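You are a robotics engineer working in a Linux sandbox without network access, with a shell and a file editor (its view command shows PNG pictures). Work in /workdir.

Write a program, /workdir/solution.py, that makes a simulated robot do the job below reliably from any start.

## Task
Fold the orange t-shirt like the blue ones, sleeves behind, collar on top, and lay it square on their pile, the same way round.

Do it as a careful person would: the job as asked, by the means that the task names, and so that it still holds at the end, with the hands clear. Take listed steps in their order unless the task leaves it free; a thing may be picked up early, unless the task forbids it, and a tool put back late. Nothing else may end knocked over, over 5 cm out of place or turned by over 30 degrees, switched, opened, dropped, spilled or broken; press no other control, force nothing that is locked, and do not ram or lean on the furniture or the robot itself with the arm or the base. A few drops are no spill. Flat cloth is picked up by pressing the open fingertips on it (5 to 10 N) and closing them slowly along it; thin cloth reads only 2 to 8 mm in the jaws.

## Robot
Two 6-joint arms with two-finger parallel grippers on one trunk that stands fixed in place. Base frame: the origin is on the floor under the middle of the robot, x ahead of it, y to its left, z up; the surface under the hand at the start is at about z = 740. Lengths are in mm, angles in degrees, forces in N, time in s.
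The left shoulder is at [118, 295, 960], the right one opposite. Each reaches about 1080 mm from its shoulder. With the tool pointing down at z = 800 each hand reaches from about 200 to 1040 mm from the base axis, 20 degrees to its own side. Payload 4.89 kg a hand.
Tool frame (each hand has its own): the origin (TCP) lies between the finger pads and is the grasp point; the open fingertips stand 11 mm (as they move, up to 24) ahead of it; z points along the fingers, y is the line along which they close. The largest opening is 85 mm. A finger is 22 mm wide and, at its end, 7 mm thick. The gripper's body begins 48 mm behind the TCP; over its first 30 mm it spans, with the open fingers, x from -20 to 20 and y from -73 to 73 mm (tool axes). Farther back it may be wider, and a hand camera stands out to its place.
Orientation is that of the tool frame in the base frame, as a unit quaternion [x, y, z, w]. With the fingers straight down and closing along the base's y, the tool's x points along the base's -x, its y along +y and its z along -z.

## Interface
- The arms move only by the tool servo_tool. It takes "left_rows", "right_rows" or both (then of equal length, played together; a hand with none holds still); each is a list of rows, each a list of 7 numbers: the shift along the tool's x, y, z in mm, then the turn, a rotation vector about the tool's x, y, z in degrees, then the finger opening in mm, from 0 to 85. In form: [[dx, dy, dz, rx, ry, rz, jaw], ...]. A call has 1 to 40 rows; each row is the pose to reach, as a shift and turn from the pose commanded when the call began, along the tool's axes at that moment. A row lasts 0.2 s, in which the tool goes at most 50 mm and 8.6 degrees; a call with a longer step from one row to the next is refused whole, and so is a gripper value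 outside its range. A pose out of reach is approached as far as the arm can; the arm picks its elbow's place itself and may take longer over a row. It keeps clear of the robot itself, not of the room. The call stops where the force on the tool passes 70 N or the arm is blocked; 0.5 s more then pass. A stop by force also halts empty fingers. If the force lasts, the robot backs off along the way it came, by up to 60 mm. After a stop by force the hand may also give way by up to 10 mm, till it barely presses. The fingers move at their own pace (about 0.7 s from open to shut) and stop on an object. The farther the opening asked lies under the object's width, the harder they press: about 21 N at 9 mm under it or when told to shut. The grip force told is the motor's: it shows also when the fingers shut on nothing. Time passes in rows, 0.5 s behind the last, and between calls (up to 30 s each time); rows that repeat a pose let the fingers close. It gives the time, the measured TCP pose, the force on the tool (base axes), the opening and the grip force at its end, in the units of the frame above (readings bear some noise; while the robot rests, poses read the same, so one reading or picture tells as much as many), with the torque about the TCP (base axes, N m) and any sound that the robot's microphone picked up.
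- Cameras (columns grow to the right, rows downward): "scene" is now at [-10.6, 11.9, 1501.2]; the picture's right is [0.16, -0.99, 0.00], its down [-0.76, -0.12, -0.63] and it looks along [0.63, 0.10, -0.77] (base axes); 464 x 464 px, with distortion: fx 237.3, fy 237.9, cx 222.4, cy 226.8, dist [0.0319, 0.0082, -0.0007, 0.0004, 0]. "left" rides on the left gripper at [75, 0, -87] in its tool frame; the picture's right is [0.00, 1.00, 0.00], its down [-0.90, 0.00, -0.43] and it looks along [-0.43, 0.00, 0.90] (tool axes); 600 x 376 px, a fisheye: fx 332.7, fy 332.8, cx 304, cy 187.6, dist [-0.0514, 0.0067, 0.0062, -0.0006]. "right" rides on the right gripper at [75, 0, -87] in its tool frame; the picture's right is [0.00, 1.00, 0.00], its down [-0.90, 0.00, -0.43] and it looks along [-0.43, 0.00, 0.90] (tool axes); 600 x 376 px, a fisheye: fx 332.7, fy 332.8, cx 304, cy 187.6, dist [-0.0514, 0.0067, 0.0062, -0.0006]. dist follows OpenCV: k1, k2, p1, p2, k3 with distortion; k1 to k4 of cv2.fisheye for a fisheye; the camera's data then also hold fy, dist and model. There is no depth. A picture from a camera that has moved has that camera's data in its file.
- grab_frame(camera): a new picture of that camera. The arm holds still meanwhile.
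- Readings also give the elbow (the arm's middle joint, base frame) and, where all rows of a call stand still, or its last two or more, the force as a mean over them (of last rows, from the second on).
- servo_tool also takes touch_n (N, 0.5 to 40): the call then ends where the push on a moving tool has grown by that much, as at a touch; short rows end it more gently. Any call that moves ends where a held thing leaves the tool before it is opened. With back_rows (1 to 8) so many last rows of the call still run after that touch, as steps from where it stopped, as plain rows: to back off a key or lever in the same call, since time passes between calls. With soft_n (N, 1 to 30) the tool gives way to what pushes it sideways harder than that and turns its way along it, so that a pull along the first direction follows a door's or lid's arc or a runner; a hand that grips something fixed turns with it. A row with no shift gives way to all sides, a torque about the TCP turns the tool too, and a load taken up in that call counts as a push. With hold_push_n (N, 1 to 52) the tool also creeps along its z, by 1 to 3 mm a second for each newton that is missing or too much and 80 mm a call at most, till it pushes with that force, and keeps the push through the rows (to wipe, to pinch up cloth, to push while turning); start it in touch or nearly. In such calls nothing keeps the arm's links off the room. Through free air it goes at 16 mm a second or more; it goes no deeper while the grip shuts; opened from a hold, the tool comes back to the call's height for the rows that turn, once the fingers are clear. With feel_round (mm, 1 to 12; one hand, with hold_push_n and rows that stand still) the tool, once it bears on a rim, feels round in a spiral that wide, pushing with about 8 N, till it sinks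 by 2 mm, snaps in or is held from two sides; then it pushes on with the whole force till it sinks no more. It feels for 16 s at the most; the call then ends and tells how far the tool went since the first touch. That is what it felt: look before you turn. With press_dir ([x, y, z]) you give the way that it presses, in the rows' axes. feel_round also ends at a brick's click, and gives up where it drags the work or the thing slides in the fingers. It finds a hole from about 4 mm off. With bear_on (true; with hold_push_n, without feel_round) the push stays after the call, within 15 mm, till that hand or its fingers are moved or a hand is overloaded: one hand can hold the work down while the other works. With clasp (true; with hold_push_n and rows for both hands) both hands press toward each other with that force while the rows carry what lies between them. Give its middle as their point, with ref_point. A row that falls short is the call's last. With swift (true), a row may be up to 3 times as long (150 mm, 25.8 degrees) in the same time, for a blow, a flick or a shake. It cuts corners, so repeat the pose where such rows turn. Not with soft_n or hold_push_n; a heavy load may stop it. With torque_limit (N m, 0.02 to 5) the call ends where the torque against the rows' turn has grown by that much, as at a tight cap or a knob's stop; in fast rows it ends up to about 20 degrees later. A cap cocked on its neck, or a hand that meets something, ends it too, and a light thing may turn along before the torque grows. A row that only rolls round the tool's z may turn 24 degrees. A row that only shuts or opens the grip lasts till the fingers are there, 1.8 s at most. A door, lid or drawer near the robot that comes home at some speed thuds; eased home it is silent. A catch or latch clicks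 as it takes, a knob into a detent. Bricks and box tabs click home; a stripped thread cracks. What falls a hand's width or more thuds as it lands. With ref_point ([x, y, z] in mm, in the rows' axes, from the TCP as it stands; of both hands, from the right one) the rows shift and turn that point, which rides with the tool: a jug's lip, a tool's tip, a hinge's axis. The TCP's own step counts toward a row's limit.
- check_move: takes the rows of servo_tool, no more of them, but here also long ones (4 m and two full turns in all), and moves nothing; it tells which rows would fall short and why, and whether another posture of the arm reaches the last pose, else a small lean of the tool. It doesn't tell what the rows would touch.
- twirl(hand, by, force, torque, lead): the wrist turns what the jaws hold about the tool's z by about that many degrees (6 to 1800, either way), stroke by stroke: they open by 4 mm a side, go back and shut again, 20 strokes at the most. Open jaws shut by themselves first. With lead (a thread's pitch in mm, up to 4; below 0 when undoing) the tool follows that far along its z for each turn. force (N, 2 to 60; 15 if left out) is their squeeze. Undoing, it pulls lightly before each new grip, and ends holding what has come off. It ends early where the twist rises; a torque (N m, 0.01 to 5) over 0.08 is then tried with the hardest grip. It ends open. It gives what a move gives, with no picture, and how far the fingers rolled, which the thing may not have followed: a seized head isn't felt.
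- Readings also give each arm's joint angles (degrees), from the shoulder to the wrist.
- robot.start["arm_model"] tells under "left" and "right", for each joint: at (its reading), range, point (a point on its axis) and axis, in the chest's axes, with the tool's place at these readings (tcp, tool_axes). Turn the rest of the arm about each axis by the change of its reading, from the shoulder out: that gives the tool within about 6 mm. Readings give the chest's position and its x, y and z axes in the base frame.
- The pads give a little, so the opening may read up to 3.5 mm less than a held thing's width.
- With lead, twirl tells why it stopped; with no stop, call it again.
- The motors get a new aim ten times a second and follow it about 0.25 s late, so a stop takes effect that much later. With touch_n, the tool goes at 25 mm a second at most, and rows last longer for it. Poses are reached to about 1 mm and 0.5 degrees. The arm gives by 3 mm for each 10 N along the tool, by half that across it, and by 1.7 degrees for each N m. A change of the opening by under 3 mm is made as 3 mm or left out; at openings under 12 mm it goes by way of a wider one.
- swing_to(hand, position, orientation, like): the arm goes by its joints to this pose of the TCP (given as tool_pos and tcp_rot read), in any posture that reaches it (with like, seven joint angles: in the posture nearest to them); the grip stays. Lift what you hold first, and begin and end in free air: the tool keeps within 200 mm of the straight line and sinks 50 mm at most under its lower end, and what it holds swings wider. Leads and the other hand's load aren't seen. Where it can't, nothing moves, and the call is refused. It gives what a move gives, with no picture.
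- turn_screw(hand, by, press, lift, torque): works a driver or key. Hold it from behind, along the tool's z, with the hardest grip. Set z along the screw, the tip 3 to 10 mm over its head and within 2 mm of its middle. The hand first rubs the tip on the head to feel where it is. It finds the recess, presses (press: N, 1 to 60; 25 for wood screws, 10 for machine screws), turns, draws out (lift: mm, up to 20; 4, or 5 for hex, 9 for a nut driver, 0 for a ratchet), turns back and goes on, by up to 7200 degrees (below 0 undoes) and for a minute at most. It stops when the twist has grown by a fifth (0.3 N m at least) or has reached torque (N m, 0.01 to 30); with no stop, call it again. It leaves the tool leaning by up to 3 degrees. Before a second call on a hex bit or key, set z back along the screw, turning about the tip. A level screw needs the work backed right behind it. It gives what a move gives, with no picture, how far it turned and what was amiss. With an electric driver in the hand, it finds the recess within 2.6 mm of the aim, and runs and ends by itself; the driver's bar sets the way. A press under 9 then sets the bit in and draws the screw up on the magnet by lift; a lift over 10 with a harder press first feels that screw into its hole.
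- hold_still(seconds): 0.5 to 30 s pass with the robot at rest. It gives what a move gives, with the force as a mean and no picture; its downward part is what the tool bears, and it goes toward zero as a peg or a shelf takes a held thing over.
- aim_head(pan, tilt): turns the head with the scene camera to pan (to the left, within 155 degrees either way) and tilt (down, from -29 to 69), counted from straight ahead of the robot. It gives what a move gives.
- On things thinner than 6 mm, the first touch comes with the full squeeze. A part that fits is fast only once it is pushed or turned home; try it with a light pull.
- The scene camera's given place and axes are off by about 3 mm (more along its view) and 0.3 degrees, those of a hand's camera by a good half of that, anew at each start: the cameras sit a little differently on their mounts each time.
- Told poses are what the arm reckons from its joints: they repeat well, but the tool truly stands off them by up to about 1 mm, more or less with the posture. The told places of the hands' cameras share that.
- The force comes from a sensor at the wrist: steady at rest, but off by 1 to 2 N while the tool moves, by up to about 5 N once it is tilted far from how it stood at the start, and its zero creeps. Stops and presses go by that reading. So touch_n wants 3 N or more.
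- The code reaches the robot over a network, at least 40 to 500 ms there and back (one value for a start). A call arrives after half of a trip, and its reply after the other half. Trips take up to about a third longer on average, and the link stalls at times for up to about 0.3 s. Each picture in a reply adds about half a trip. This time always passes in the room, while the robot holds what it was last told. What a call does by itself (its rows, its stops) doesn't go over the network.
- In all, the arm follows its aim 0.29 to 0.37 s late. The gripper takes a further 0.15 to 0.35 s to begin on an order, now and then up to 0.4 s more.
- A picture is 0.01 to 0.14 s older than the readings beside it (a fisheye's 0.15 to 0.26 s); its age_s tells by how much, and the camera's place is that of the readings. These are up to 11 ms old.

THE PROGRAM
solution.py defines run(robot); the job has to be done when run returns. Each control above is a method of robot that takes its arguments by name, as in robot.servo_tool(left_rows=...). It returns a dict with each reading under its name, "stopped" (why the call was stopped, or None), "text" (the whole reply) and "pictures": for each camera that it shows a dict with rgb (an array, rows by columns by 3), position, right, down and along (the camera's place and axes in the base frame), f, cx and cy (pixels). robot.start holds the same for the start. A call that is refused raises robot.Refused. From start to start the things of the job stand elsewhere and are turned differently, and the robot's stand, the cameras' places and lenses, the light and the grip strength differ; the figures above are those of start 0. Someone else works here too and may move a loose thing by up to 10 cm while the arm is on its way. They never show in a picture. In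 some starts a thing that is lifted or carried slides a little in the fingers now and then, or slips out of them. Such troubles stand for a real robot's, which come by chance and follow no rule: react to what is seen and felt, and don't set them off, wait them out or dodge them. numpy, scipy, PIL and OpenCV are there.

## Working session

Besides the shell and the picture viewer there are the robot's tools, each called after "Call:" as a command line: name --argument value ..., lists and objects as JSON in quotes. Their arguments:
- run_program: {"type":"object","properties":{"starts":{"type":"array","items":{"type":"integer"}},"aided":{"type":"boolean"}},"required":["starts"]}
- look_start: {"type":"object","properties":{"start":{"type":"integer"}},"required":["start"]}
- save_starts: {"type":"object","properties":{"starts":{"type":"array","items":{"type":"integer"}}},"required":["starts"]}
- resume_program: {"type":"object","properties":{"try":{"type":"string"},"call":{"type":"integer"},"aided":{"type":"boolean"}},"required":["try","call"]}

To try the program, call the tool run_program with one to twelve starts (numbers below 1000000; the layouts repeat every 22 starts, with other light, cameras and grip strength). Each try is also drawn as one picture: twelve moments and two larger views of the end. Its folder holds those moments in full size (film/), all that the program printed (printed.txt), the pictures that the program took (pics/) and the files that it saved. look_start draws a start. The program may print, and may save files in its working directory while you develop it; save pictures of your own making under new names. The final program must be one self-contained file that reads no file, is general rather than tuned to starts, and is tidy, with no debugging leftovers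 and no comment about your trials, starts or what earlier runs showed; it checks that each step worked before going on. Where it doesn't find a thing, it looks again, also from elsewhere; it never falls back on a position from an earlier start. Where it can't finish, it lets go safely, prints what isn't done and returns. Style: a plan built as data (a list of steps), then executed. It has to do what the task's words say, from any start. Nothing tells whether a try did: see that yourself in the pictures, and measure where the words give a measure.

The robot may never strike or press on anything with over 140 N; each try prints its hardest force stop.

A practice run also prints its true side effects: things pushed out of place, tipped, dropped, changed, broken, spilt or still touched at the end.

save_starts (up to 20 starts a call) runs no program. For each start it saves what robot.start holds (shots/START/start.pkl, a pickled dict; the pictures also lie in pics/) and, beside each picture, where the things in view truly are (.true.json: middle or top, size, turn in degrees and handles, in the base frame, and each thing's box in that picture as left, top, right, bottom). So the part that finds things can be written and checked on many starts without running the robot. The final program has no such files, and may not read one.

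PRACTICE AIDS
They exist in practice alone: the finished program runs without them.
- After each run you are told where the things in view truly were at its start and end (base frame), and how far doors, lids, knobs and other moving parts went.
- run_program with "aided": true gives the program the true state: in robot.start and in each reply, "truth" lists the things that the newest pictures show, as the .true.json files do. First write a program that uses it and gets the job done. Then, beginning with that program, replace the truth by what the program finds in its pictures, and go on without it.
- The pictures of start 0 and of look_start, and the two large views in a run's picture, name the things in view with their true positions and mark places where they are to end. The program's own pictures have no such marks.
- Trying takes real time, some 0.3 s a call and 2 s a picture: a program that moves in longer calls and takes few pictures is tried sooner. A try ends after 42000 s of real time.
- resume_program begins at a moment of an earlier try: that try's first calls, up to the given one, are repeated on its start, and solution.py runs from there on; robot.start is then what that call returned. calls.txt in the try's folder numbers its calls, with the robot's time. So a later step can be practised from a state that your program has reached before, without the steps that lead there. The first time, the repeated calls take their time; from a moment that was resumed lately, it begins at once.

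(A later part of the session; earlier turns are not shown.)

```bash
cd /workdir; cat shots/0/pics/000_scene.true.json; echo; python3 -c "
import pickle,json,numpy as np,cv2
s=pickle.load(open('shots/0/start.pkl','rb'))
for k,v in s.items():
    if k!='pictures': print(k,v)
print({k:(v if k!='rgb' else v.shape) for k,v in s['pictures']['scene'].items()})
ims=[]
for i in range(24):
    s=pickle.load(open(f'shots/{i}/start.pkl','rb'))
    im=s['pictures']['scene']['rgb'].copy()
    cv2.putText(im,str(i),(5,20),0,0.7,(255,255,0),2)
    ims.append(im)
for k in range(2):
    cv2.imwrite(f'pics/starts{k}.png',np.vstack([np.hstack(ims[12*k+4*r:12*k+4*r+4]) for r in range(3)])[:,:,::-1])
for i in range(40):
    print(i,[{k:v for k,v in t.items() if k!='box'} for t in (lambda j: j if isinstance(j,list) else j.get('things',j))(json.load(open(f'shots/{i}/pics/000_scene.true.json')))])
"
```

```text
{"time_s": 0.0, "things": [{"name": "orange t-shirt", "centre": [573.0, 126.0, 770.0], "corners": [[459.0, 196.0, 755.0], [589.0, 21.0, 753.0], [691.0, 119.0, 746.0], [548.0, 224.0, 749.0]], "top_z": 828.0, "own_corners": [[492.0, 127.0, 742.0], [569.0, 96.0, 745.0], [582.0, 40.0, 741.0], [497.0, 199.0, 741.0]], "lies_open": 0.18, "neck": [675.0, 127.0, 749.0], "box": [188, 208, 242, 252]}, {"name": "folded blue t-shirt", "centre": [569.0, -215.0, 771.0], "size": [215.0, 244.0, 21.0], "yaw": -65.0, "tilt": 0, "foot_top_z": [761.0, 781.0], "box": [270, 214, 343, 270]}, {"name": "folded blue t-shirt", "centre": [577.0, -207.0, 750.0], "size": [215.0, 244.0, 21.0], "yaw": -68.0, "tilt": 0, "foot_top_z": [738.0, 762.0], "box": [267, 223, 337, 271]}]}
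stopped None
text t: 0.0
left_tool_pos: [611.4, 525.7, 1074.1]
left_tcp_rot: [0.0, 1.0, 0.0, 0.0]
left_wrist_force: [0.0, 0.0, 0.0]
left_moment: [0.0, 0.0, 0.0]
left_width: 85.1
left_gripper_force: 0.1
left_joint angles: [-24.6, 8.0, 0.0, 91.6, 99.5, 90.0, -24.6]
left_elbow: [115.9, 438.0, 1380.8]
right_tool_pos: [548.0, -114.2, 1091.0]
right_tcp_rot: [-0.001, 1.0, 0.002, 0.001]
right_wrist_force: [0.0, 0.0, 0.0]
right_moment: [0.0, 0.0, 0.0]
right_width: 85.1
right_gripper_force: 0.0
right_joint angles: [18.6, 9.4, 0.0, 87.4, 97.0, 89.8, 18.4]
right_elbow: [124.0, -390.8, 1378.9]
chest position: [0.1, 0.1, 960.2]
chest axes: [[1.0, 0.0004, 0.0], [-0.0004, 1.0, 0.0], [0.0, 0.0, 1.0]]
head pan, tilt: [8.9, 50.7]
t 0.0
left_tool_pos [611.4, 525.7, 1074.1]
left_tcp_rot [0.0, 1.0, 0.0, 0.0]
left_wrist_force [0.0, 0.0, 0.0]
left_moment [0.0, 0.0, 0.0]
left_width 85.1
left_gripper_force 0.1
left_joint angles [-24.6, 8.0, 0.0, 91.6, 99.5, 90.0, -24.6]
left_elbow [115.9, 438.0, 1380.8]
right_tool_pos [548.0, -114.2, 1091.0]
right_tcp_rot [-0.001, 1.0, 0.002, 0.001]
right_wrist_force [0.0, 0.0, 0.0]
right_moment [0.0, 0.0, 0.0]
right_width 85.1
right_gripper_force 0.0
right_joint angles [18.6, 9.4, 0.0, 87.4, 97.0, 89.8, 18.4]
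right_elbow [124.0, -390.8, 1378.9]
chest position [0.1, 0.1, 960.2]
chest axes [[1.0, 0.0004, 0.0], [-0.0004, 1.0, 0.0], [0.0, 0.0, 1.0]]
head pan, tilt [8.9, 50.7]
arm_model {'left': {'at': [-24.61, 7.98, 0.0, 91.55, 99.53, 90.0, -24.63], 'range': [[-170.0, 170.0], [-95.0, 112.0], [0.0, 0.0], [2.0, 164.0], [-66.0, 273.0], [-170.0, 170.0], [-175.0, 175.0]], 'point': [[60.0, 420.0, 0.0], [117.5, 294.5, 0.0], [117.5, 294.5, 0.0], [116.5, 438.2, 420.9], [468.0, 599.2, 356.0], [520.9, 483.7, 356.0], [611.8, 525.4, 256.0]], 'axis': [[0.0, 0.0, -1.0], [-0.4164, 0.9092, 0.0], [0.0, 0.0, 0.0], [-0.4164, 0.9092, 0.0], [0.4164, -0.9092, 0.0], [0.9092, 0.4164, 0.0], [0.0, -0.0001, 1.0]], 'slides': [False, False, False, False, False, False, False], 'tcp': [611.8, 525.4, 114.0], 'tool_axes': [[-1.0, 0.0003, 0.0], [0.0003, 1.0, 0.0001], [0.0, 0.0001, -1.0]]}, 'right': {'at': [18.55, 9.42, 0.0, 87.36, 97.04, 89.84, 18.42], 'range': [[-170.0, 170.0], [-95.0, 112.0], [0.0, 0.0], [2.0, 164.0], [-66.0, 273.0], [-170.0, 170.0], [-175.0, 175.0]], 'point': [[60.0, -420.0, 0.0], [16.1, -289.2, 0.0], [16.1, -289.2, 0.0], [123.8, -391.2, 419.3], [492.8, -267.4, 372.9], [452.4, -147.0, 372.9], [547.5, -114.8, 273.4]], 'axis': [[0.0, 0.0, 1.0], [-0.3181, 0.948, 0.0], [0.0, 0.0, 0.0], [-0.3181, 0.948, 0.0], [0.3181, -0.948, 0.0], [-0.948, -0.3181, -0.0044], [0.0033, 0.004, -1.0]], 'slides': [False, False, False, False, False, False, False], 'tcp': [548.0, -114.2, 131.3], 'tool_axes': [[-1.0, -0.0022, -0.0033], [-0.0022, 1.0, 0.004], [0.0033, 0.004, -1.0]]}}
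{'position': array([ -10.6,   11.9, 1501.2]), 'right': array([ 0.1559, -0.9878,  0.    ]), 'down': array([-0.7644, -0.1207, -0.6333]), 'along': array([ 0.6256,  0.0988, -0.7739]), 'f': 237.3, 'cx': 222.4, 'cy': 226.8, 'fy': 237.9, 'dist': array([ 0.0319,  0.0082, -0.0007,  0.0004,  0.    ]), 'model': 'radial', 'age_s': 0.019, 'rgb': (464, 464, 3)}
0 [{'name': 'orange t-shirt', 'centre': [573.0, 126.0, 770.0], 'corners': [[459.0, 196.0, 755.0], [589.0, 21.0, 753.0], [691.0, 119.0, 746.0], [548.0, 224.0, 749.0]], 'top_z': 828.0, 'own_corners': [[492.0, 127.0, 742.0], [569.0, 96.0, 745.0], [582.0, 40.0, 741.0], [497.0, 199.0, 741.0]], 'lies_open': 0.18, 'neck': [675.0, 127.0, 749.0]}, {'name': 'folded blue t-shirt', 'centre': [569.0, -215.0, 771.0], 'size': [215.0, 244.0, 21.0], 'yaw': -65.0, 'tilt': 0, 'foot_top_z': [761.0, 781.0]}, {'name': 'folded blue t-shirt', 'centre': [577.0, -207.0, 750.0], 'size': [215.0, 244.0, 21.0], 'yaw': -68.0, 'tilt': 0, 'foot_top_z': [738.0, 762.0]}]
1 [{'name': 'orange t-shirt', 'centre': [494.0, -121.0, 770.0], 'corners': [[398.0, -29.0, 755.0], [487.0, -227.0, 753.0], [608.0, -154.0, 746.0], [491.0, -21.0, 749.0]], 'top_z': 828.0, 'own_corners': [[416.0, -103.0, 742.0], [484.0, -150.0, 745.0], [485.0, -207.0, 741.0], [436.0, -34.0, 741.0]], 'lies_open': 0.18, 'neck': [594.0, -143.0, 749.0]}, {'name': 'folded blue t-shirt', 'centre': [487.0, -505.0, 771.0], 'size': [215.0, 244.0, 21.0], 'yaw': -94.0, 'tilt': 0, 'foot_top_z': [761.0, 781.0]}, {'name': 'folded blue t-shirt', 'centre': [496.0, -506.0, 750.0], 'size': [215.0, 244.0, 21.0], 'yaw': -97.0, 'tilt': 0, 'foot_top_z': [738.0, 762.0]}]
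2 [{'name': 'orange t-shirt', 'centre': [803.0, -32.0, 770.0], 'corners': [[748.0, 90.0, 755.0], [757.0, -128.0, 753.0], [896.0, -105.0, 746.0], [837.0, 62.0, 749.0]], 'top_z': 828.0, 'own_corners': [[737.0, 14.0, 742.0], [782.0, -55.0, 745.0], [762.0, -108.0, 741.0], [781.0, 71.0, 741.0]], 'lies_open': 0.18, 'neck': [887.0, -89.0, 749.0]}, {'name': 'folded blue t-shirt', 'centre': [790.0, -470.0, 771.0], 'size': [215.0, 244.0, 21.0], 'yaw': -65.0, 'tilt': 0, 'foot_top_z': [761.0, 781.0]}, {'name': 'folded blue t-shirt', 'centre': [798.0, -462.0, 750.0], 'size': [215.0, 244.0, 21.0], 'yaw': -67.0, 'tilt': 0, 'foot_top_z': [738.0, 762.0]}]
3 [{'name': 'orange t-shirt', 'centre': [765.0, -45.0, 770.0], 'corners': [[682.0, 59.0, 755.0], [745.0, -149.0, 753.0], [874.0, -92.0, 746.0], [775.0, 55.0, 749.0]], 'top_z': 828.0, 'own_corners': [[690.0, -17.0, 742.0], [751.0, -72.0, 745.0], [745.0, -129.0, 741.0], [719.0, 50.0, 741.0]], 'lies_open': 0.18, 'neck': [861.0, -79.0, 749.0]}, {'name': 'folded blue t-shirt', 'centre': [768.0, -370.0, 771.0], 'size': [215.0, 244.0, 21.0], 'yaw': -60.0, 'tilt': 0, 'foot_top_z': [761.0, 781.0]}, {'name': 'folded blue t-shirt', 'centre': [774.0, -361.0, 750.0], 'size': [215.0, 244.0, 21.0], 'yaw': -62.0, 'tilt': 0, 'foot_top_z': [738.0, 762.0]}]
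4 [{'name': 'orange t-shirt', 'centre': [731.0, 29.0, 770.0], 'corners': [[634.0, 120.0, 755.0], [725.0, -78.0, 753.0], [846.0, -3.0, 746.0], [727.0, 129.0, 749.0]], 'top_z': 828.0, 'own_corners': [[653.0, 46.0, 742.0], [721.0, -1.0, 745.0], [723.0, -57.0, 741.0], [672.0, 116.0, 741.0]], 'lies_open': 0.18, 'neck': [831.0, 8.0, 749.0]}, {'name': 'folded blue t-shirt', 'centre': [687.0, -360.0, 771.0], 'size': [215.0, 244.0, 21.0], 'yaw': -72.0, 'tilt': 0, 'foot_top_z': [761.0, 781.0]}, {'name': 'folded blue t-shirt', 'centre': [696.0, -347.0, 750.0], 'size': [215.0, 244.0, 21.0], 'yaw': -75.0, 'tilt': 0, 'foot_top_z': [738.0, 762.0]}]
5 [{'name': 'orange t-shirt', 'centre': [439.0, 38.0, 770.0], 'corners': [[334.0, 121.0, 755.0], [441.0, -68.0, 753.0], [555.0, 16.0, 746.0], [426.0, 138.0, 749.0]], 'top_z': 828.0, 'own_corners': [[359.0, 49.0, 742.0], [431.0, 8.0, 745.0], [437.0, -49.0, 741.0], [373.0, 120.0, 741.0]], 'lies_open': 0.18, 'neck': [540.0, 25.0, 749.0]}, {'name': 'folded blue t-shirt', 'centre': [366.0, -359.0, 771.0], 'size': [215.0, 244.0, 21.0], 'yaw': -75.0, 'tilt': 0, 'foot_top_z': [761.0, 781.0]}, {'name': 'folded blue t-shirt', 'centre': [376.0, -346.0, 750.0], 'size': [215.0, 244.0, 21.0], 'yaw': -77.0, 'tilt': 0, 'foot_top_z': [738.0, 762.0]}]
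6 [{'name': 'orange t-shirt', 'centre': [410.0, -92.0, 770.0], 'corners': [[362.0, 33.0, 755.0], [358.0, -184.0, 753.0], [499.0, -170.0, 746.0], [450.0, 1.0, 749.0]], 'top_z': 828.0, 'own_corners': [[347.0, -42.0, 742.0], [388.0, -113.0, 745.0], [364.0, -165.0, 741.0], [395.0, 12.0, 741.0]], 'lies_open': 0.18, 'neck': [491.0, -154.0, 749.0]}, {'name': 'folded blue t-shirt', 'centre': [461.0, -358.0, 771.0], 'size': [215.0, 244.0, 21.0], 'yaw': -117.0, 'tilt': 0, 'foot_top_z': [761.0, 781.0]}, {'name': 'folded blue t-shirt', 'centre': [471.0, -354.0, 750.0], 'size': [215.0, 244.0, 21.0], 'yaw': -120.0, 'tilt': 0, 'foot_top_z': [738.0, 762.0]}]
7 [{'name': 'orange t-shirt', 'centre': [529.0, 73.0, 770.0], 'corners': [[407.0, 127.0, 755.0], [559.0, -29.0, 753.0], [647.0, 81.0, 746.0], [492.0, 167.0, 749.0]], 'top_z': 828.0, 'own_corners': [[449.0, 63.0, 742.0], [529.0, 42.0, 745.0], [549.0, -11.0, 741.0], [445.0, 136.0, 741.0]], 'lies_open': 0.18, 'neck': [630.0, 87.0, 749.0]}, {'name': 'folded blue t-shirt', 'centre': [483.0, -269.0, 771.0], 'size': [215.0, 244.0, 21.0], 'yaw': -96.0, 'tilt': 0, 'foot_top_z': [761.0, 781.0]}, {'name': 'folded blue t-shirt', 'centre': [492.0, -272.0, 750.0], 'size': [215.0, 244.0, 21.0], 'yaw': -99.0, 'tilt': 0, 'foot_top_z': [738.0, 762.0]}]
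8 [{'name': 'orange t-shirt', 'centre': [434.0, -236.0, 770.0], 'corners': [[312.0, -181.0, 755.0], [463.0, -338.0, 753.0], [552.0, -228.0, 746.0], [397.0, -142.0, 749.0]], 'top_z': 828.0, 'own_corners': [[354.0, -245.0, 742.0], [434.0, -267.0, 745.0], [454.0, -320.0, 741.0], [350.0, -173.0, 741.0]], 'lies_open': 0.18, 'neck': [535.0, -223.0, 749.0]}, {'name': 'folded blue t-shirt', 'centre': [428.0, -498.0, 771.0], 'size': [215.0, 244.0, 21.0], 'yaw': -92.0, 'tilt': 0, 'foot_top_z': [761.0, 781.0]}, {'name': 'folded blue t-shirt', 'centre': [437.0, -497.0, 750.0], 'size': [215.0, 244.0, 21.0], 'yaw': -95.0, 'tilt': 0, 'foot_top_z': [738.0, 762.0]}]
9 [{'name': 'orange t-shirt', 'centre': [728.0, -26.0, 770.0], 'corners': [[626.0, 60.0, 755.0], [728.0, -132.0, 753.0], [844.0, -51.0, 746.0], [719.0, 74.0, 749.0]], 'top_z': 828.0, 'own_corners': [[649.0, -13.0, 742.0], [720.0, -55.0, 744.0], [725.0, -112.0, 741.0], [665.0, 58.0, 741.0]], 'lies_open': 0.18, 'neck': [829.0, -41.0, 749.0]}, {'name': 'folded blue t-shirt', 'centre': [700.0, -283.0, 771.0], 'size': [215.0, 244.0, 21.0], 'yaw': -88.0, 'tilt': 0, 'foot_top_z': [761.0, 781.0]}, {'name': 'folded blue t-shirt', 'centre': [709.0, -277.0, 750.0], 'size': [215.0, 244.0, 21.0], 'yaw': -90.0, 'tilt': 0, 'foot_top_z': [738.0, 762.0]}]
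10 [{'name': 'orange t-shirt', 'centre': [741.0, -318.0, 770.0], 'corners': [[761.0, -186.0, 755.0], [650.0, -373.0, 753.0], [780.0, -430.0, 746.0], [821.0, -257.0, 749.0]], 'top_z': 828.0, 'own_corners': [[711.0, -243.0, 742.0], [711.0, -326.0, 745.0], [665.0, -359.0, 741.0], [779.0, -220.0, 741.0]], 'lies_open': 0.17, 'neck': [781.0, -411.0, 749.0]}, {'name': 'folded blue t-shirt', 'centre': [532.0, -528.0, 771.0], 'size': [215.0, 244.0, 21.0], 'yaw': -151.0, 'tilt': 0, 'foot_top_z': [761.0, 781.0]}, {'name': 'folded blue t-shirt', 'centre': [539.0, -535.0, 750.0], 'size': [215.0, 244.0, 21.0], 'yaw': -154.0, 'tilt': 0, 'foot_top_z': [738.0, 762.0]}]
11 [{'name': 'orange t-shirt', 'centre': [466.0, 145.0, 770.0], 'corners': [[362.0, 228.0, 755.0], [470.0, 39.0, 753.0], [583.0, 123.0, 746.0], [454.0, 244.0, 749.0]], 'top_z': 828.0, 'own_corners': [[387.0, 155.0, 742.0], [459.0, 115.0, 745.0], [465.0, 58.0, 741.0], [400.0, 226.0, 741.0]], 'lies_open': 0.17, 'neck': [568.0, 133.0, 749.0]}, {'name': 'folded blue t-shirt', 'centre': [471.0, -278.0, 771.0], 'size': [215.0, 244.0, 21.0], 'yaw': -101.0, 'tilt': 0, 'foot_top_z': [761.0, 781.0]}, {'name': 'folded blue t-shirt', 'centre': [481.0, -281.0, 750.0], 'size': [215.0, 244.0, 21.0], 'yaw': -104.0, 'tilt': 0, 'foot_top_z': [738.0, 762.0]}]
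12 [{'name': 'orange t-shirt', 'centre': [476.0, -96.0, 770.0], 'corners': [[412.0, 21.0, 755.0], [437.0, -195.0, 753.0], [574.0, -162.0, 746.0], [503.0, 0.0, 749.0]], 'top_z': 828.0, 'own_corners': [[406.0, -55.0, 742.0], [457.0, -121.0, 745.0], [440.0, -175.0, 741.0], [447.0, 5.0, 741.0]], 'lies_open': 0.18, 'neck': [564.0, -147.0, 749.0]}, {'name': 'folded blue t-shirt', 'centre': [597.0, -414.0, 771.0], 'size': [215.0, 244.0, 21.0], 'yaw': -98.0, 'tilt': 0, 'foot_top_z': [761.0, 781.0]}, {'name': 'folded blue t-shirt', 'centre': [607.0, -418.0, 750.0], 'size': [215.0, 244.0, 21.0], 'yaw': -101.0, 'tilt': 0, 'foot_top_z': [738.0, 762.0]}]
13 [{'name': 'orange t-shirt', 'centre': [448.0, 173.0, 770.0], 'corners': [[324.0, 223.0, 755.0], [481.0, 72.0, 753.0], [566.0, 185.0, 746.0], [408.0, 265.0, 749.0]], 'top_z': 828.0, 'own_corners': [[369.0, 161.0, 742.0], [449.0, 142.0, 745.0], [471.0, 90.0, 741.0], [362.0, 233.0, 741.0]], 'lies_open': 0.18, 'neck': [549.0, 190.0, 749.0]}, {'name': 'folded blue t-shirt', 'centre': [398.0, -241.0, 771.0], 'size': [215.0, 244.0, 21.0], 'yaw': -115.0, 'tilt': 0, 'foot_top_z': [761.0, 781.0]}, {'name': 'folded blue t-shirt', 'centre': [408.0, -237.0, 750.0], 'size': [215.0, 244.0, 21.0], 'yaw': -117.0, 'tilt': 0, 'foot_top_z': [738.0, 762.0]}]
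14 [{'name': 'orange t-shirt', 'centre': [803.0, -79.0, 770.0], 'corners': [[722.0, 27.0, 755.0], [780.0, -183.0, 753.0], [911.0, -129.0, 746.0], [816.0, 20.0, 749.0]], 'top_z': 828.0, 'own_corners': [[729.0, -49.0, 742.0], [789.0, -106.0, 745.0], [781.0, -163.0, 741.0], [759.0, 16.0, 741.0]], 'lies_open': 0.18, 'neck': [899.0, -116.0, 749.0]}, {'name': 'folded blue t-shirt', 'centre': [805.0, -302.0, 771.0], 'size': [215.0, 244.0, 21.0], 'yaw': -85.0, 'tilt': 0, 'foot_top_z': [761.0, 781.0]}, {'name': 'folded blue t-shirt', 'centre': [818.0, -294.0, 750.0], 'size': [215.0, 244.0, 21.0], 'yaw': -87.0, 'tilt': 0, 'foot_top_z': [738.0, 762.0]}]
15 [{'name': 'orange t-shirt', 'centre': [556.0, -95.0, 770.0], 'corners': [[452.0, -11.0, 755.0], [557.0, -201.0, 753.0], [672.0, -118.0, 746.0], [544.0, 5.0, 749.0]], 'top_z': 828.0, 'own_corners': [[476.0, -83.0, 742.0], [548.0, -125.0, 745.0], [553.0, -181.0, 741.0], [490.0, -13.0, 741.0]], 'lies_open': 0.18, 'neck': [657.0, -108.0, 749.0]}, {'name': 'folded blue t-shirt', 'centre': [654.0, -383.0, 771.0], 'size': [215.0, 244.0, 21.0], 'yaw': -68.0, 'tilt': 0, 'foot_top_z': [761.0, 781.0]}, {'name': 'folded blue t-shirt', 'centre': [662.0, -373.0, 750.0], 'size': [215.0, 244.0, 21.0], 'yaw': -71.0, 'tilt': 0, 'foot_top_z': [738.0, 762.0]}]
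16 [{'name': 'orange t-shirt', 'centre': [614.0, 14.0, 770.0], 'corners': [[512.0, 100.0, 755.0], [614.0, -92.0, 753.0], [730.0, -11.0, 746.0], [605.0, 114.0, 749.0]], 'top_z': 828.0, 'own_corners': [[535.0, 27.0, 742.0], [606.0, -16.0, 745.0], [611.0, -72.0, 741.0], [551.0, 97.0, 741.0]], 'lies_open': 0.18, 'neck': [715.0, -1.0, 749.0]}, {'name': 'folded blue t-shirt', 'centre': [615.0, -305.0, 771.0], 'size': [215.0, 244.0, 21.0], 'yaw': -77.0, 'tilt': 0, 'foot_top_z': [761.0, 781.0]}, {'name': 'folded blue t-shirt', 'centre': [625.0, -292.0, 750.0], 'size': [215.0, 244.0, 21.0], 'yaw': -79.0, 'tilt': 0, 'foot_top_z': [738.0, 762.0]}]
17 [{'name': 'orange t-shirt', 'centre': [436.0, 105.0, 770.0], 'corners': [[342.0, 199.0, 755.0], [427.0, -1.0, 753.0], [550.0, 70.0, 746.0], [435.0, 205.0, 749.0]], 'top_z': 828.0, 'own_corners': [[358.0, 124.0, 742.0], [425.0, 76.0, 745.0], [425.0, 19.0, 741.0], [380.0, 193.0, 741.0]], 'lies_open': 0.18, 'neck': [535.0, 81.0, 749.0]}, {'name': 'folded blue t-shirt', 'centre': [463.0, -179.0, 771.0], 'size': [215.0, 244.0, 21.0], 'yaw': -120.0, 'tilt': 0, 'foot_top_z': [761.0, 781.0]}, {'name': 'folded blue t-shirt', 'centre': [473.0, -176.0, 750.0], 'size': [215.0, 244.0, 21.0], 'yaw': -123.0, 'tilt': 0, 'foot_top_z': [738.0, 762.0]}]
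18 [{'name': 'orange t-shirt', 'centre': [811.0, 129.0, 770.0], 'corners': [[749.0, 247.0, 755.0], [770.0, 30.0, 753.0], [908.0, 61.0, 746.0], [840.0, 225.0, 749.0]], 'top_z': 828.0, 'own_corners': [[742.0, 171.0, 742.0], [791.0, 104.0, 745.0], [774.0, 50.0, 741.0], [783.0, 230.0, 741.0]], 'lies_open': 0.18, 'neck': [898.0, 76.0, 749.0]}, {'name': 'folded blue t-shirt', 'centre': [826.0, -300.0, 771.0], 'size': [215.0, 244.0, 21.0], 'yaw': -63.0, 'tilt': 0, 'foot_top_z': [761.0, 781.0]}, {'name': 'folded blue t-shirt', 'centre': [832.0, -292.0, 750.0], 'size': [215.0, 244.0, 21.0], 'yaw': -65.0, 'tilt': 0, 'foot_top_z': [738.0, 762.0]}]
19 [{'name': 'orange t-shirt', 'centre': [634.0, -26.0, 770.0], 'corners': [[559.0, 84.0, 755.0], [606.0, -128.0, 753.0], [739.0, -82.0, 746.0], [652.0, 73.0, 749.0]], 'top_z': 828.0, 'own_corners': [[562.0, 8.0, 742.0], [618.0, -52.0, 745.0], [607.0, -108.0, 741.0], [596.0, 71.0, 741.0]], 'lies_open': 0.18, 'neck': [727.0, -68.0, 749.0]}, {'name': 'folded blue t-shirt', 'centre': [630.0, -305.0, 771.0], 'size': [215.0, 244.0, 21.0], 'yaw': -62.0, 'tilt': 0, 'foot_top_z': [761.0, 781.0]}, {'name': 'folded blue t-shirt', 'centre': [637.0, -296.0, 750.0], 'size': [215.0, 244.0, 21.0], 'yaw': -65.0, 'tilt': 0, 'foot_top_z': [738.0, 762.0]}]
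20 [{'name': 'orange t-shirt', 'centre': [439.0, -54.0, 770.0], 'corners': [[351.0, 46.0, 755.0], [424.0, -159.0, 753.0], [551.0, -95.0, 746.0], [444.0, 46.0, 749.0]], 'top_z': 828.0, 'own_corners': [[363.0, -30.0, 742.0], [427.0, -82.0, 745.0], [423.0, -139.0, 741.0], [388.0, 38.0, 741.0]], 'lies_open': 0.18, 'neck': [537.0, -83.0, 749.0]}, {'name': 'folded blue t-shirt', 'centre': [455.0, -336.0, 771.0], 'size': [215.0, 244.0, 21.0], 'yaw': -65.0, 'tilt': 0, 'foot_top_z': [761.0, 781.0]}, {'name': 'folded blue t-shirt', 'centre': [462.0, -328.0, 750.0], 'size': [215.0, 244.0, 21.0], 'yaw': -67.0, 'tilt': 0, 'foot_top_z': [738.0, 762.0]}]
21 [{'name': 'orange t-shirt', 'centre': [606.0, -41.0, 770.0], 'corners': [[536.0, 73.0, 755.0], [573.0, -142.0, 753.0], [709.0, -101.0, 746.0], [628.0, 57.0, 749.0]], 'top_z': 828.0, 'own_corners': [[535.0, -4.0, 742.0], [589.0, -67.0, 745.0], [576.0, -122.0, 741.0], [572.0, 58.0, 741.0]], 'lies_open': 0.18, 'neck': [698.0, -87.0, 749.0]}, {'name': 'folded blue t-shirt', 'centre': [617.0, -291.0, 771.0], 'size': [215.0, 244.0, 21.0], 'yaw': -104.0, 'tilt': 0, 'foot_top_z': [761.0, 781.0]}, {'name': 'folded blue t-shirt', 'centre': [627.0, -293.0, 750.0], 'size': [215.0, 244.0, 21.0], 'yaw': -107.0, 'tilt': 0, 'foot_top_z': [738.0, 762.0]}]
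22 [{'name': 'orange t-shirt', 'centre': [573.0, 126.0, 770.0], 'corners': [[459.0, 196.0, 755.0], [589.0, 21.0, 753.0], [691.0, 119.0, 746.0], [548.0, 223.0, 749.0]], 'top_z': 828.0, 'own_corners': [[492.0, 127.0, 742.0], [569.0, 95.0, 745.0], [582.0, 40.0, 741.0], [497.0, 199.0, 741.0]], 'lies_open': 0.18, 'neck': [675.0, 126.0, 749.0]}, {'name': 'folded blue t-shirt', 'centre': [569.0, -215.0, 771.0], 'size': [215.0, 244.0, 21.0], 'yaw': -65.0, 'tilt': 0, 'foot_top_z': [761.0, 781.0]}, {'name': 'folded blue t-shirt', 'centre': [576.0, -207.0, 750.0], 'size': [215.0, 244.0, 21.0], 'yaw': -68.0, 'tilt': 0, 'foot_top_z': [738.0, 762.0]}]
23 [{'name': 'orange t-shirt', 'centre': [494.0, -122.0, 770.0], 'corners': [[398.0, -29.0, 755.0], [487.0, -228.0, 753.0], [608.0, -154.0, 746.0], [491.0, -21.0, 749.0]], 'top_z': 828.0, 'own_corners': [[416.0, -103.0, 742.0], [484.0, -151.0, 745.0], [485.0, -207.0, 741.0], [436.0, -34.0, 741.0]], 'lies_open': 0.18, 'neck': [594.0, -143.0, 749.0]}, {'name': 'folded blue t-shirt', 'centre': [486.0, -505.0, 771.0], 'size': [215.0, 244.0, 21.0], 'yaw': -95.0, 'tilt': 0, 'foot_top_z': [761.0, 781.0]}, {'name': 'folded blue t-shirt', 'centre': [496.0, -506.0, 750.0], 'size': [215.0, 244.0, 21.0], 'yaw': -97.0, 'tilt': 0, 'foot_top_z': [738.0, 762.0]}]
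24 [{'name': 'orange t-shirt', 'centre': [803.0, -32.0, 770.0], 'corners': [[748.0, 90.0, 755.0], [757.0, -128.0, 753.0], [896.0, -105.0, 746.0], [837.0, 62.0, 749.0]], 'top_z': 828.0, 'own_corners': [[737.0, 14.0, 742.0], [782.0, -55.0, 745.0], [762.0, -108.0, 741.0], [781.0, 71.0, 741.0]], 'lies_open': 0.18, 'neck': [887.0, -89.0, 749.0]}, {'name': 'folded blue t-shirt', 'centre': [790.0, -470.0, 771.0], 'size': [215.0, 244.0, 21.0], 'yaw': -65.0, 'tilt': 0, 'foot_top_z': [761.0, 781.0]}, {'name': 'folded blue t-shirt', 'centre': [798.0, -462.0, 750.0], 'size': [215.0, 244.0, 21.0], 'yaw': -67.0, 'tilt': 0, 'foot_top_z': [738.0, 762.0]}]
25 [{'name': 'orange t-shirt', 'centre': [765.0, -45.0, 770.0], 'corners': [[682.0, 59.0, 755.0], [745.0, -149.0, 753.0], [874.0, -92.0, 746.0], [775.0, 55.0, 749.0]], 'top_z': 828.0, 'own_corners': [[690.0, -17.0, 742.0], [751.0, -72.0, 745.0], [745.0, -129.0, 741.0], [719.0, 50.0, 741.0]], 'lies_open': 0.18, 'neck': [861.0, -79.0, 749.0]}, {'name': 'folded blue t-shirt', 'centre': [768.0, -370.0, 771.0], 'size': [215.0, 244.0, 21.0], 'yaw': -60.0, 'tilt': 0, 'foot_top_z': [761.0, 781.0]}, {'name': 'folded blue t-shirt', 'centre': [774.0, -361.0, 750.0], 'size': [215.0, 244.0, 21.0], 'yaw': -62.0, 'tilt': 0, 'foot_top_z': [738.0, 762.0]}]
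26 [{'name': 'orange t-shirt', 'centre': [731.0, 28.0, 770.0], 'corners': [[634.0, 120.0, 755.0], [725.0, -78.0, 753.0], [846.0, -3.0, 746.0], [727.0, 129.0, 749.0]], 'top_z': 828.0, 'own_corners': [[653.0, 46.0, 742.0], [721.0, -1.0, 745.0], [723.0, -58.0, 741.0], [672.0, 115.0, 741.0]], 'lies_open': 0.18, 'neck': [831.0, 8.0, 749.0]}, {'name': 'folded blue t-shirt', 'centre': [687.0, -360.0, 771.0], 'size': [215.0, 244.0, 21.0], 'yaw': -72.0, 'tilt': 0, 'foot_top_z': [761.0, 781.0]}, {'name': 'folded blue t-shirt', 'centre': [696.0, -347.0, 750.0], 'size': [215.0, 244.0, 21.0], 'yaw': -75.0, 'tilt': 0, 'foot_top_z': [738.0, 762.0]}]
27 [{'name': 'orange t-shirt', 'centre': [439.0, 38.0, 770.0], 'corners': [[334.0, 121.0, 755.0], [441.0, -68.0, 753.0], [555.0, 16.0, 746.0], [426.0, 138.0, 749.0]], 'top_z': 828.0, 'own_corners': [[359.0, 49.0, 742.0], [431.0, 8.0, 745.0], [437.0, -49.0, 741.0], [373.0, 120.0, 741.0]], 'lies_open': 0.18, 'neck': [540.0, 25.0, 749.0]}, {'name': 'folded blue t-shirt', 'centre': [366.0, -359.0, 771.0], 'size': [215.0, 244.0, 21.0], 'yaw': -75.0, 'tilt': 0, 'foot_top_z': [761.0, 781.0]}, {'name': 'folded blue t-shirt', 'centre': [376.0, -346.0, 750.0], 'size': [215.0, 244.0, 21.0], 'yaw': -77.0, 'tilt': 0, 'foot_top_z': [738.0, 762.0]}]
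28 [{'name': 'orange t-shirt', 'centre': [410.0, -92.0, 770.0], 'corners': [[362.0, 33.0, 755.0], [358.0, -184.0, 753.0], [499.0, -170.0, 746.0], [450.0, 0.0, 749.0]], 'top_z': 828.0, 'own_corners': [[347.0, -42.0, 742.0], [388.0, -114.0, 745.0], [364.0, -165.0, 741.0], [395.0, 12.0, 741.0]], 'lies_open': 0.18, 'neck': [490.0, -154.0, 749.0]}, {'name': 'folded blue t-shirt', 'centre': [461.0, -358.0, 771.0], 'size': [215.0, 244.0, 21.0], 'yaw': -117.0, 'tilt': 0, 'foot_top_z': [761.0, 781.0]}, {'name': 'folded blue t-shirt', 'centre': [471.0, -354.0, 750.0], 'size': [215.0, 244.0, 21.0], 'yaw': -120.0, 'tilt': 0, 'foot_top_z': [738.0, 762.0]}]
29 [{'name': 'orange t-shirt', 'centre': [529.0, 73.0, 770.0], 'corners': [[407.0, 127.0, 755.0], [559.0, -29.0, 753.0], [647.0, 81.0, 746.0], [492.0, 167.0, 749.0]], 'top_z': 828.0, 'own_corners': [[449.0, 63.0, 742.0], [529.0, 42.0, 745.0], [549.0, -11.0, 741.0], [445.0, 136.0, 741.0]], 'lies_open': 0.18, 'neck': [630.0, 87.0, 749.0]}, {'name': 'folded blue t-shirt', 'centre': [483.0, -269.0, 771.0], 'size': [215.0, 244.0, 21.0], 'yaw': -96.0, 'tilt': 0, 'foot_top_z': [761.0, 781.0]}, {'name': 'folded blue t-shirt', 'centre': [492.0, -272.0, 750.0], 'size': [215.0, 244.0, 21.0], 'yaw': -99.0, 'tilt': 0, 'foot_top_z': [738.0, 762.0]}]
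30 [{'name': 'orange t-shirt', 'centre': [434.0, -236.0, 770.0], 'corners': [[312.0, -181.0, 755.0], [463.0, -338.0, 753.0], [552.0, -228.0, 746.0], [397.0, -142.0, 749.0]], 'top_z': 828.0, 'own_corners': [[354.0, -245.0, 742.0], [434.0, -266.0, 745.0], [454.0, -320.0, 741.0], [350.0, -173.0, 741.0]], 'lies_open': 0.18, 'neck': [535.0, -223.0, 749.0]}, {'name': 'folded blue t-shirt', 'centre': [428.0, -498.0, 771.0], 'size': [215.0, 244.0, 21.0], 'yaw': -92.0, 'tilt': 0, 'foot_top_z': [761.0, 781.0]}, {'name': 'folded blue t-shirt', 'centre': [437.0, -497.0, 750.0], 'size': [215.0, 244.0, 21.0], 'yaw': -95.0, 'tilt': 0, 'foot_top_z': [738.0, 762.0]}]
31 [{'name': 'orange t-shirt', 'centre': [728.0, -26.0, 770.0], 'corners': [[626.0, 60.0, 755.0], [728.0, -132.0, 753.0], [844.0, -51.0, 746.0], [719.0, 74.0, 749.0]], 'top_z': 828.0, 'own_corners': [[649.0, -13.0, 742.0], [720.0, -56.0, 744.0], [724.0, -112.0, 741.0], [665.0, 57.0, 741.0]], 'lies_open': 0.18, 'neck': [829.0, -41.0, 749.0]}, {'name': 'folded blue t-shirt', 'centre': [700.0, -283.0, 771.0], 'size': [215.0, 244.0, 21.0], 'yaw': -88.0, 'tilt': 0, 'foot_top_z': [761.0, 781.0]}, {'name': 'folded blue t-shirt', 'centre': [709.0, -277.0, 750.0], 'size': [215.0, 244.0, 21.0], 'yaw': -90.0, 'tilt': 0, 'foot_top_z': [738.0, 762.0]}]
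32 [{'name': 'orange t-shirt', 'centre': [741.0, -317.0, 770.0], 'corners': [[761.0, -185.0, 755.0], [650.0, -373.0, 753.0], [780.0, -429.0, 746.0], [821.0, -257.0, 749.0]], 'top_z': 828.0, 'own_corners': [[711.0, -243.0, 742.0], [711.0, -326.0, 745.0], [665.0, -359.0, 741.0], [779.0, -219.0, 741.0]], 'lies_open': 0.17, 'neck': [781.0, -411.0, 749.0]}, {'name': 'folded blue t-shirt', 'centre': [533.0, -528.0, 771.0], 'size': [215.0, 244.0, 21.0], 'yaw': -151.0, 'tilt': 0, 'foot_top_z': [761.0, 781.0]}, {'name': 'folded blue t-shirt', 'centre': [539.0, -535.0, 750.0], 'size': [215.0, 244.0, 21.0], 'yaw': -154.0, 'tilt': 0, 'foot_top_z': [738.0, 762.0]}]
33 [{'name': 'orange t-shirt', 'centre': [466.0, 145.0, 770.0], 'corners': [[362.0, 228.0, 755.0], [470.0, 39.0, 753.0], [583.0, 123.0, 746.0], [454.0, 244.0, 749.0]], 'top_z': 828.0, 'own_corners': [[387.0, 155.0, 742.0], [459.0, 115.0, 745.0], [465.0, 58.0, 741.0], [400.0, 226.0, 741.0]], 'lies_open': 0.17, 'neck': [568.0, 133.0, 749.0]}, {'name': 'folded blue t-shirt', 'centre': [471.0, -278.0, 771.0], 'size': [215.0, 244.0, 21.0], 'yaw': -101.0, 'tilt': 0, 'foot_top_z': [761.0, 781.0]}, {'name': 'folded blue t-shirt', 'centre': [481.0, -281.0, 750.0], 'size': [215.0, 244.0, 21.0], 'yaw': -104.0, 'tilt': 0, 'foot_top_z': [738.0, 762.0]}]
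34 [{'name': 'orange t-shirt', 'centre': [476.0, -96.0, 770.0], 'corners': [[412.0, 21.0, 755.0], [437.0, -195.0, 753.0], [574.0, -162.0, 746.0], [503.0, 0.0, 749.0]], 'top_z': 828.0, 'own_corners': [[406.0, -55.0, 742.0], [457.0, -121.0, 745.0], [440.0, -175.0, 741.0], [447.0, 5.0, 741.0]], 'lies_open': 0.18, 'neck': [564.0, -147.0, 749.0]}, {'name': 'folded blue t-shirt', 'centre': [597.0, -414.0, 771.0], 'size': [215.0, 244.0, 21.0], 'yaw': -98.0, 'tilt': 0, 'foot_top_z': [761.0, 781.0]}, {'name': 'folded blue t-shirt', 'centre': [607.0, -418.0, 750.0], 'size': [215.0, 244.0, 21.0], 'yaw': -101.0, 'tilt': 0, 'foot_top_z': [738.0, 762.0]}]
35 [{'name': 'orange t-shirt', 'centre': [448.0, 173.0, 770.0], 'corners': [[324.0, 223.0, 755.0], [481.0, 72.0, 753.0], [566.0, 185.0, 746.0], [408.0, 265.0, 749.0]], 'top_z': 828.0, 'own_corners': [[369.0, 161.0, 742.0], [449.0, 142.0, 745.0], [471.0, 90.0, 741.0], [362.0, 233.0, 741.0]], 'lies_open': 0.18, 'neck': [549.0, 190.0, 749.0]}, {'name': 'folded blue t-shirt', 'centre': [398.0, -241.0, 771.0], 'size': [215.0, 244.0, 21.0], 'yaw': -115.0, 'tilt': 0, 'foot_top_z': [761.0, 781.0]}, {'name': 'folded blue t-shirt', 'centre': [408.0, -237.0, 750.0], 'size': [215.0, 244.0, 21.0], 'yaw': -117.0, 'tilt': 0, 'foot_top_z': [738.0, 762.0]}]
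36 [{'name': 'orange t-shirt', 'centre': [803.0, -79.0, 770.0], 'corners': [[722.0, 27.0, 755.0], [780.0, -183.0, 753.0], [911.0, -129.0, 746.0], [816.0, 20.0, 749.0]], 'top_z': 828.0, 'own_corners': [[729.0, -49.0, 742.0], [789.0, -106.0, 745.0], [781.0, -163.0, 741.0], [759.0, 16.0, 741.0]], 'lies_open': 0.18, 'neck': [899.0, -116.0, 749.0]}, {'name': 'folded blue t-shirt', 'centre': [805.0, -302.0, 771.0], 'size': [215.0, 244.0, 21.0], 'yaw': -85.0, 'tilt': 0, 'foot_top_z': [761.0, 781.0]}, {'name': 'folded blue t-shirt', 'centre': [818.0, -294.0, 750.0], 'size': [215.0, 244.0, 21.0], 'yaw': -87.0, 'tilt': 0, 'foot_top_z': [738.0, 762.0]}]
37 [{'name': 'orange t-shirt', 'centre': [556.0, -95.0, 770.0], 'corners': [[452.0, -11.0, 755.0], [557.0, -201.0, 753.0], [672.0, -118.0, 746.0], [544.0, 5.0, 749.0]], 'top_z': 828.0, 'own_corners': [[476.0, -83.0, 742.0], [548.0, -125.0, 745.0], [553.0, -181.0, 741.0], [490.0, -13.0, 741.0]], 'lies_open': 0.18, 'neck': [657.0, -108.0, 749.0]}, {'name': 'folded blue t-shirt', 'centre': [654.0, -383.0, 771.0], 'size': [215.0, 244.0, 21.0], 'yaw': -68.0, 'tilt': 0, 'foot_top_z': [761.0, 781.0]}, {'name': 'folded blue t-shirt', 'centre': [662.0, -373.0, 750.0], 'size': [215.0, 244.0, 21.0], 'yaw': -71.0, 'tilt': 0, 'foot_top_z': [738.0, 762.0]}]
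38 [{'name': 'orange t-shirt', 'centre': [614.0, 14.0, 770.0], 'corners': [[512.0, 100.0, 755.0], [614.0, -92.0, 753.0], [730.0, -11.0, 746.0], [605.0, 114.0, 749.0]], 'top_z': 828.0, 'own_corners': [[535.0, 27.0, 742.0], [606.0, -15.0, 745.0], [611.0, -72.0, 741.0], [551.0, 98.0, 741.0]], 'lies_open': 0.18, 'neck': [715.0, -1.0, 749.0]}, {'name': 'folded blue t-shirt', 'centre': [615.0, -304.0, 771.0], 'size': [215.0, 244.0, 21.0], 'yaw': -77.0, 'tilt': 0, 'foot_top_z': [761.0, 781.0]}, {'name': 'folded blue t-shirt', 'centre': [625.0, -291.0, 750.0], 'size': [215.0, 244.0, 21.0], 'yaw': -79.0, 'tilt': 0, 'foot_top_z': [738.0, 762.0]}]
39 [{'name': 'orange t-shirt', 'centre': [436.0, 105.0, 770.0], 'corners': [[342.0, 199.0, 755.0], [427.0, -1.0, 753.0], [550.0, 70.0, 746.0], [435.0, 205.0, 749.0]], 'top_z': 828.0, 'own_corners': [[358.0, 124.0, 742.0], [425.0, 76.0, 745.0], [425.0, 19.0, 741.0], [380.0, 193.0, 741.0]], 'lies_open': 0.18, 'neck': [535.0, 81.0, 749.0]}, {'name': 'folded blue t-shirt', 'centre': [463.0, -179.0, 771.0], 'size': [215.0, 244.0, 21.0], 'yaw': -120.0, 'tilt': 0, 'foot_top_z': [761.0, 781.0]}, {'name': 'folded blue t-shirt', 'centre': [473.0, -176.0, 750.0], 'size': [215.0, 244.0, 21.0], 'yaw': -123.0, 'tilt': 0, 'foot_top_z': [738.0, 762.0]}]
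```

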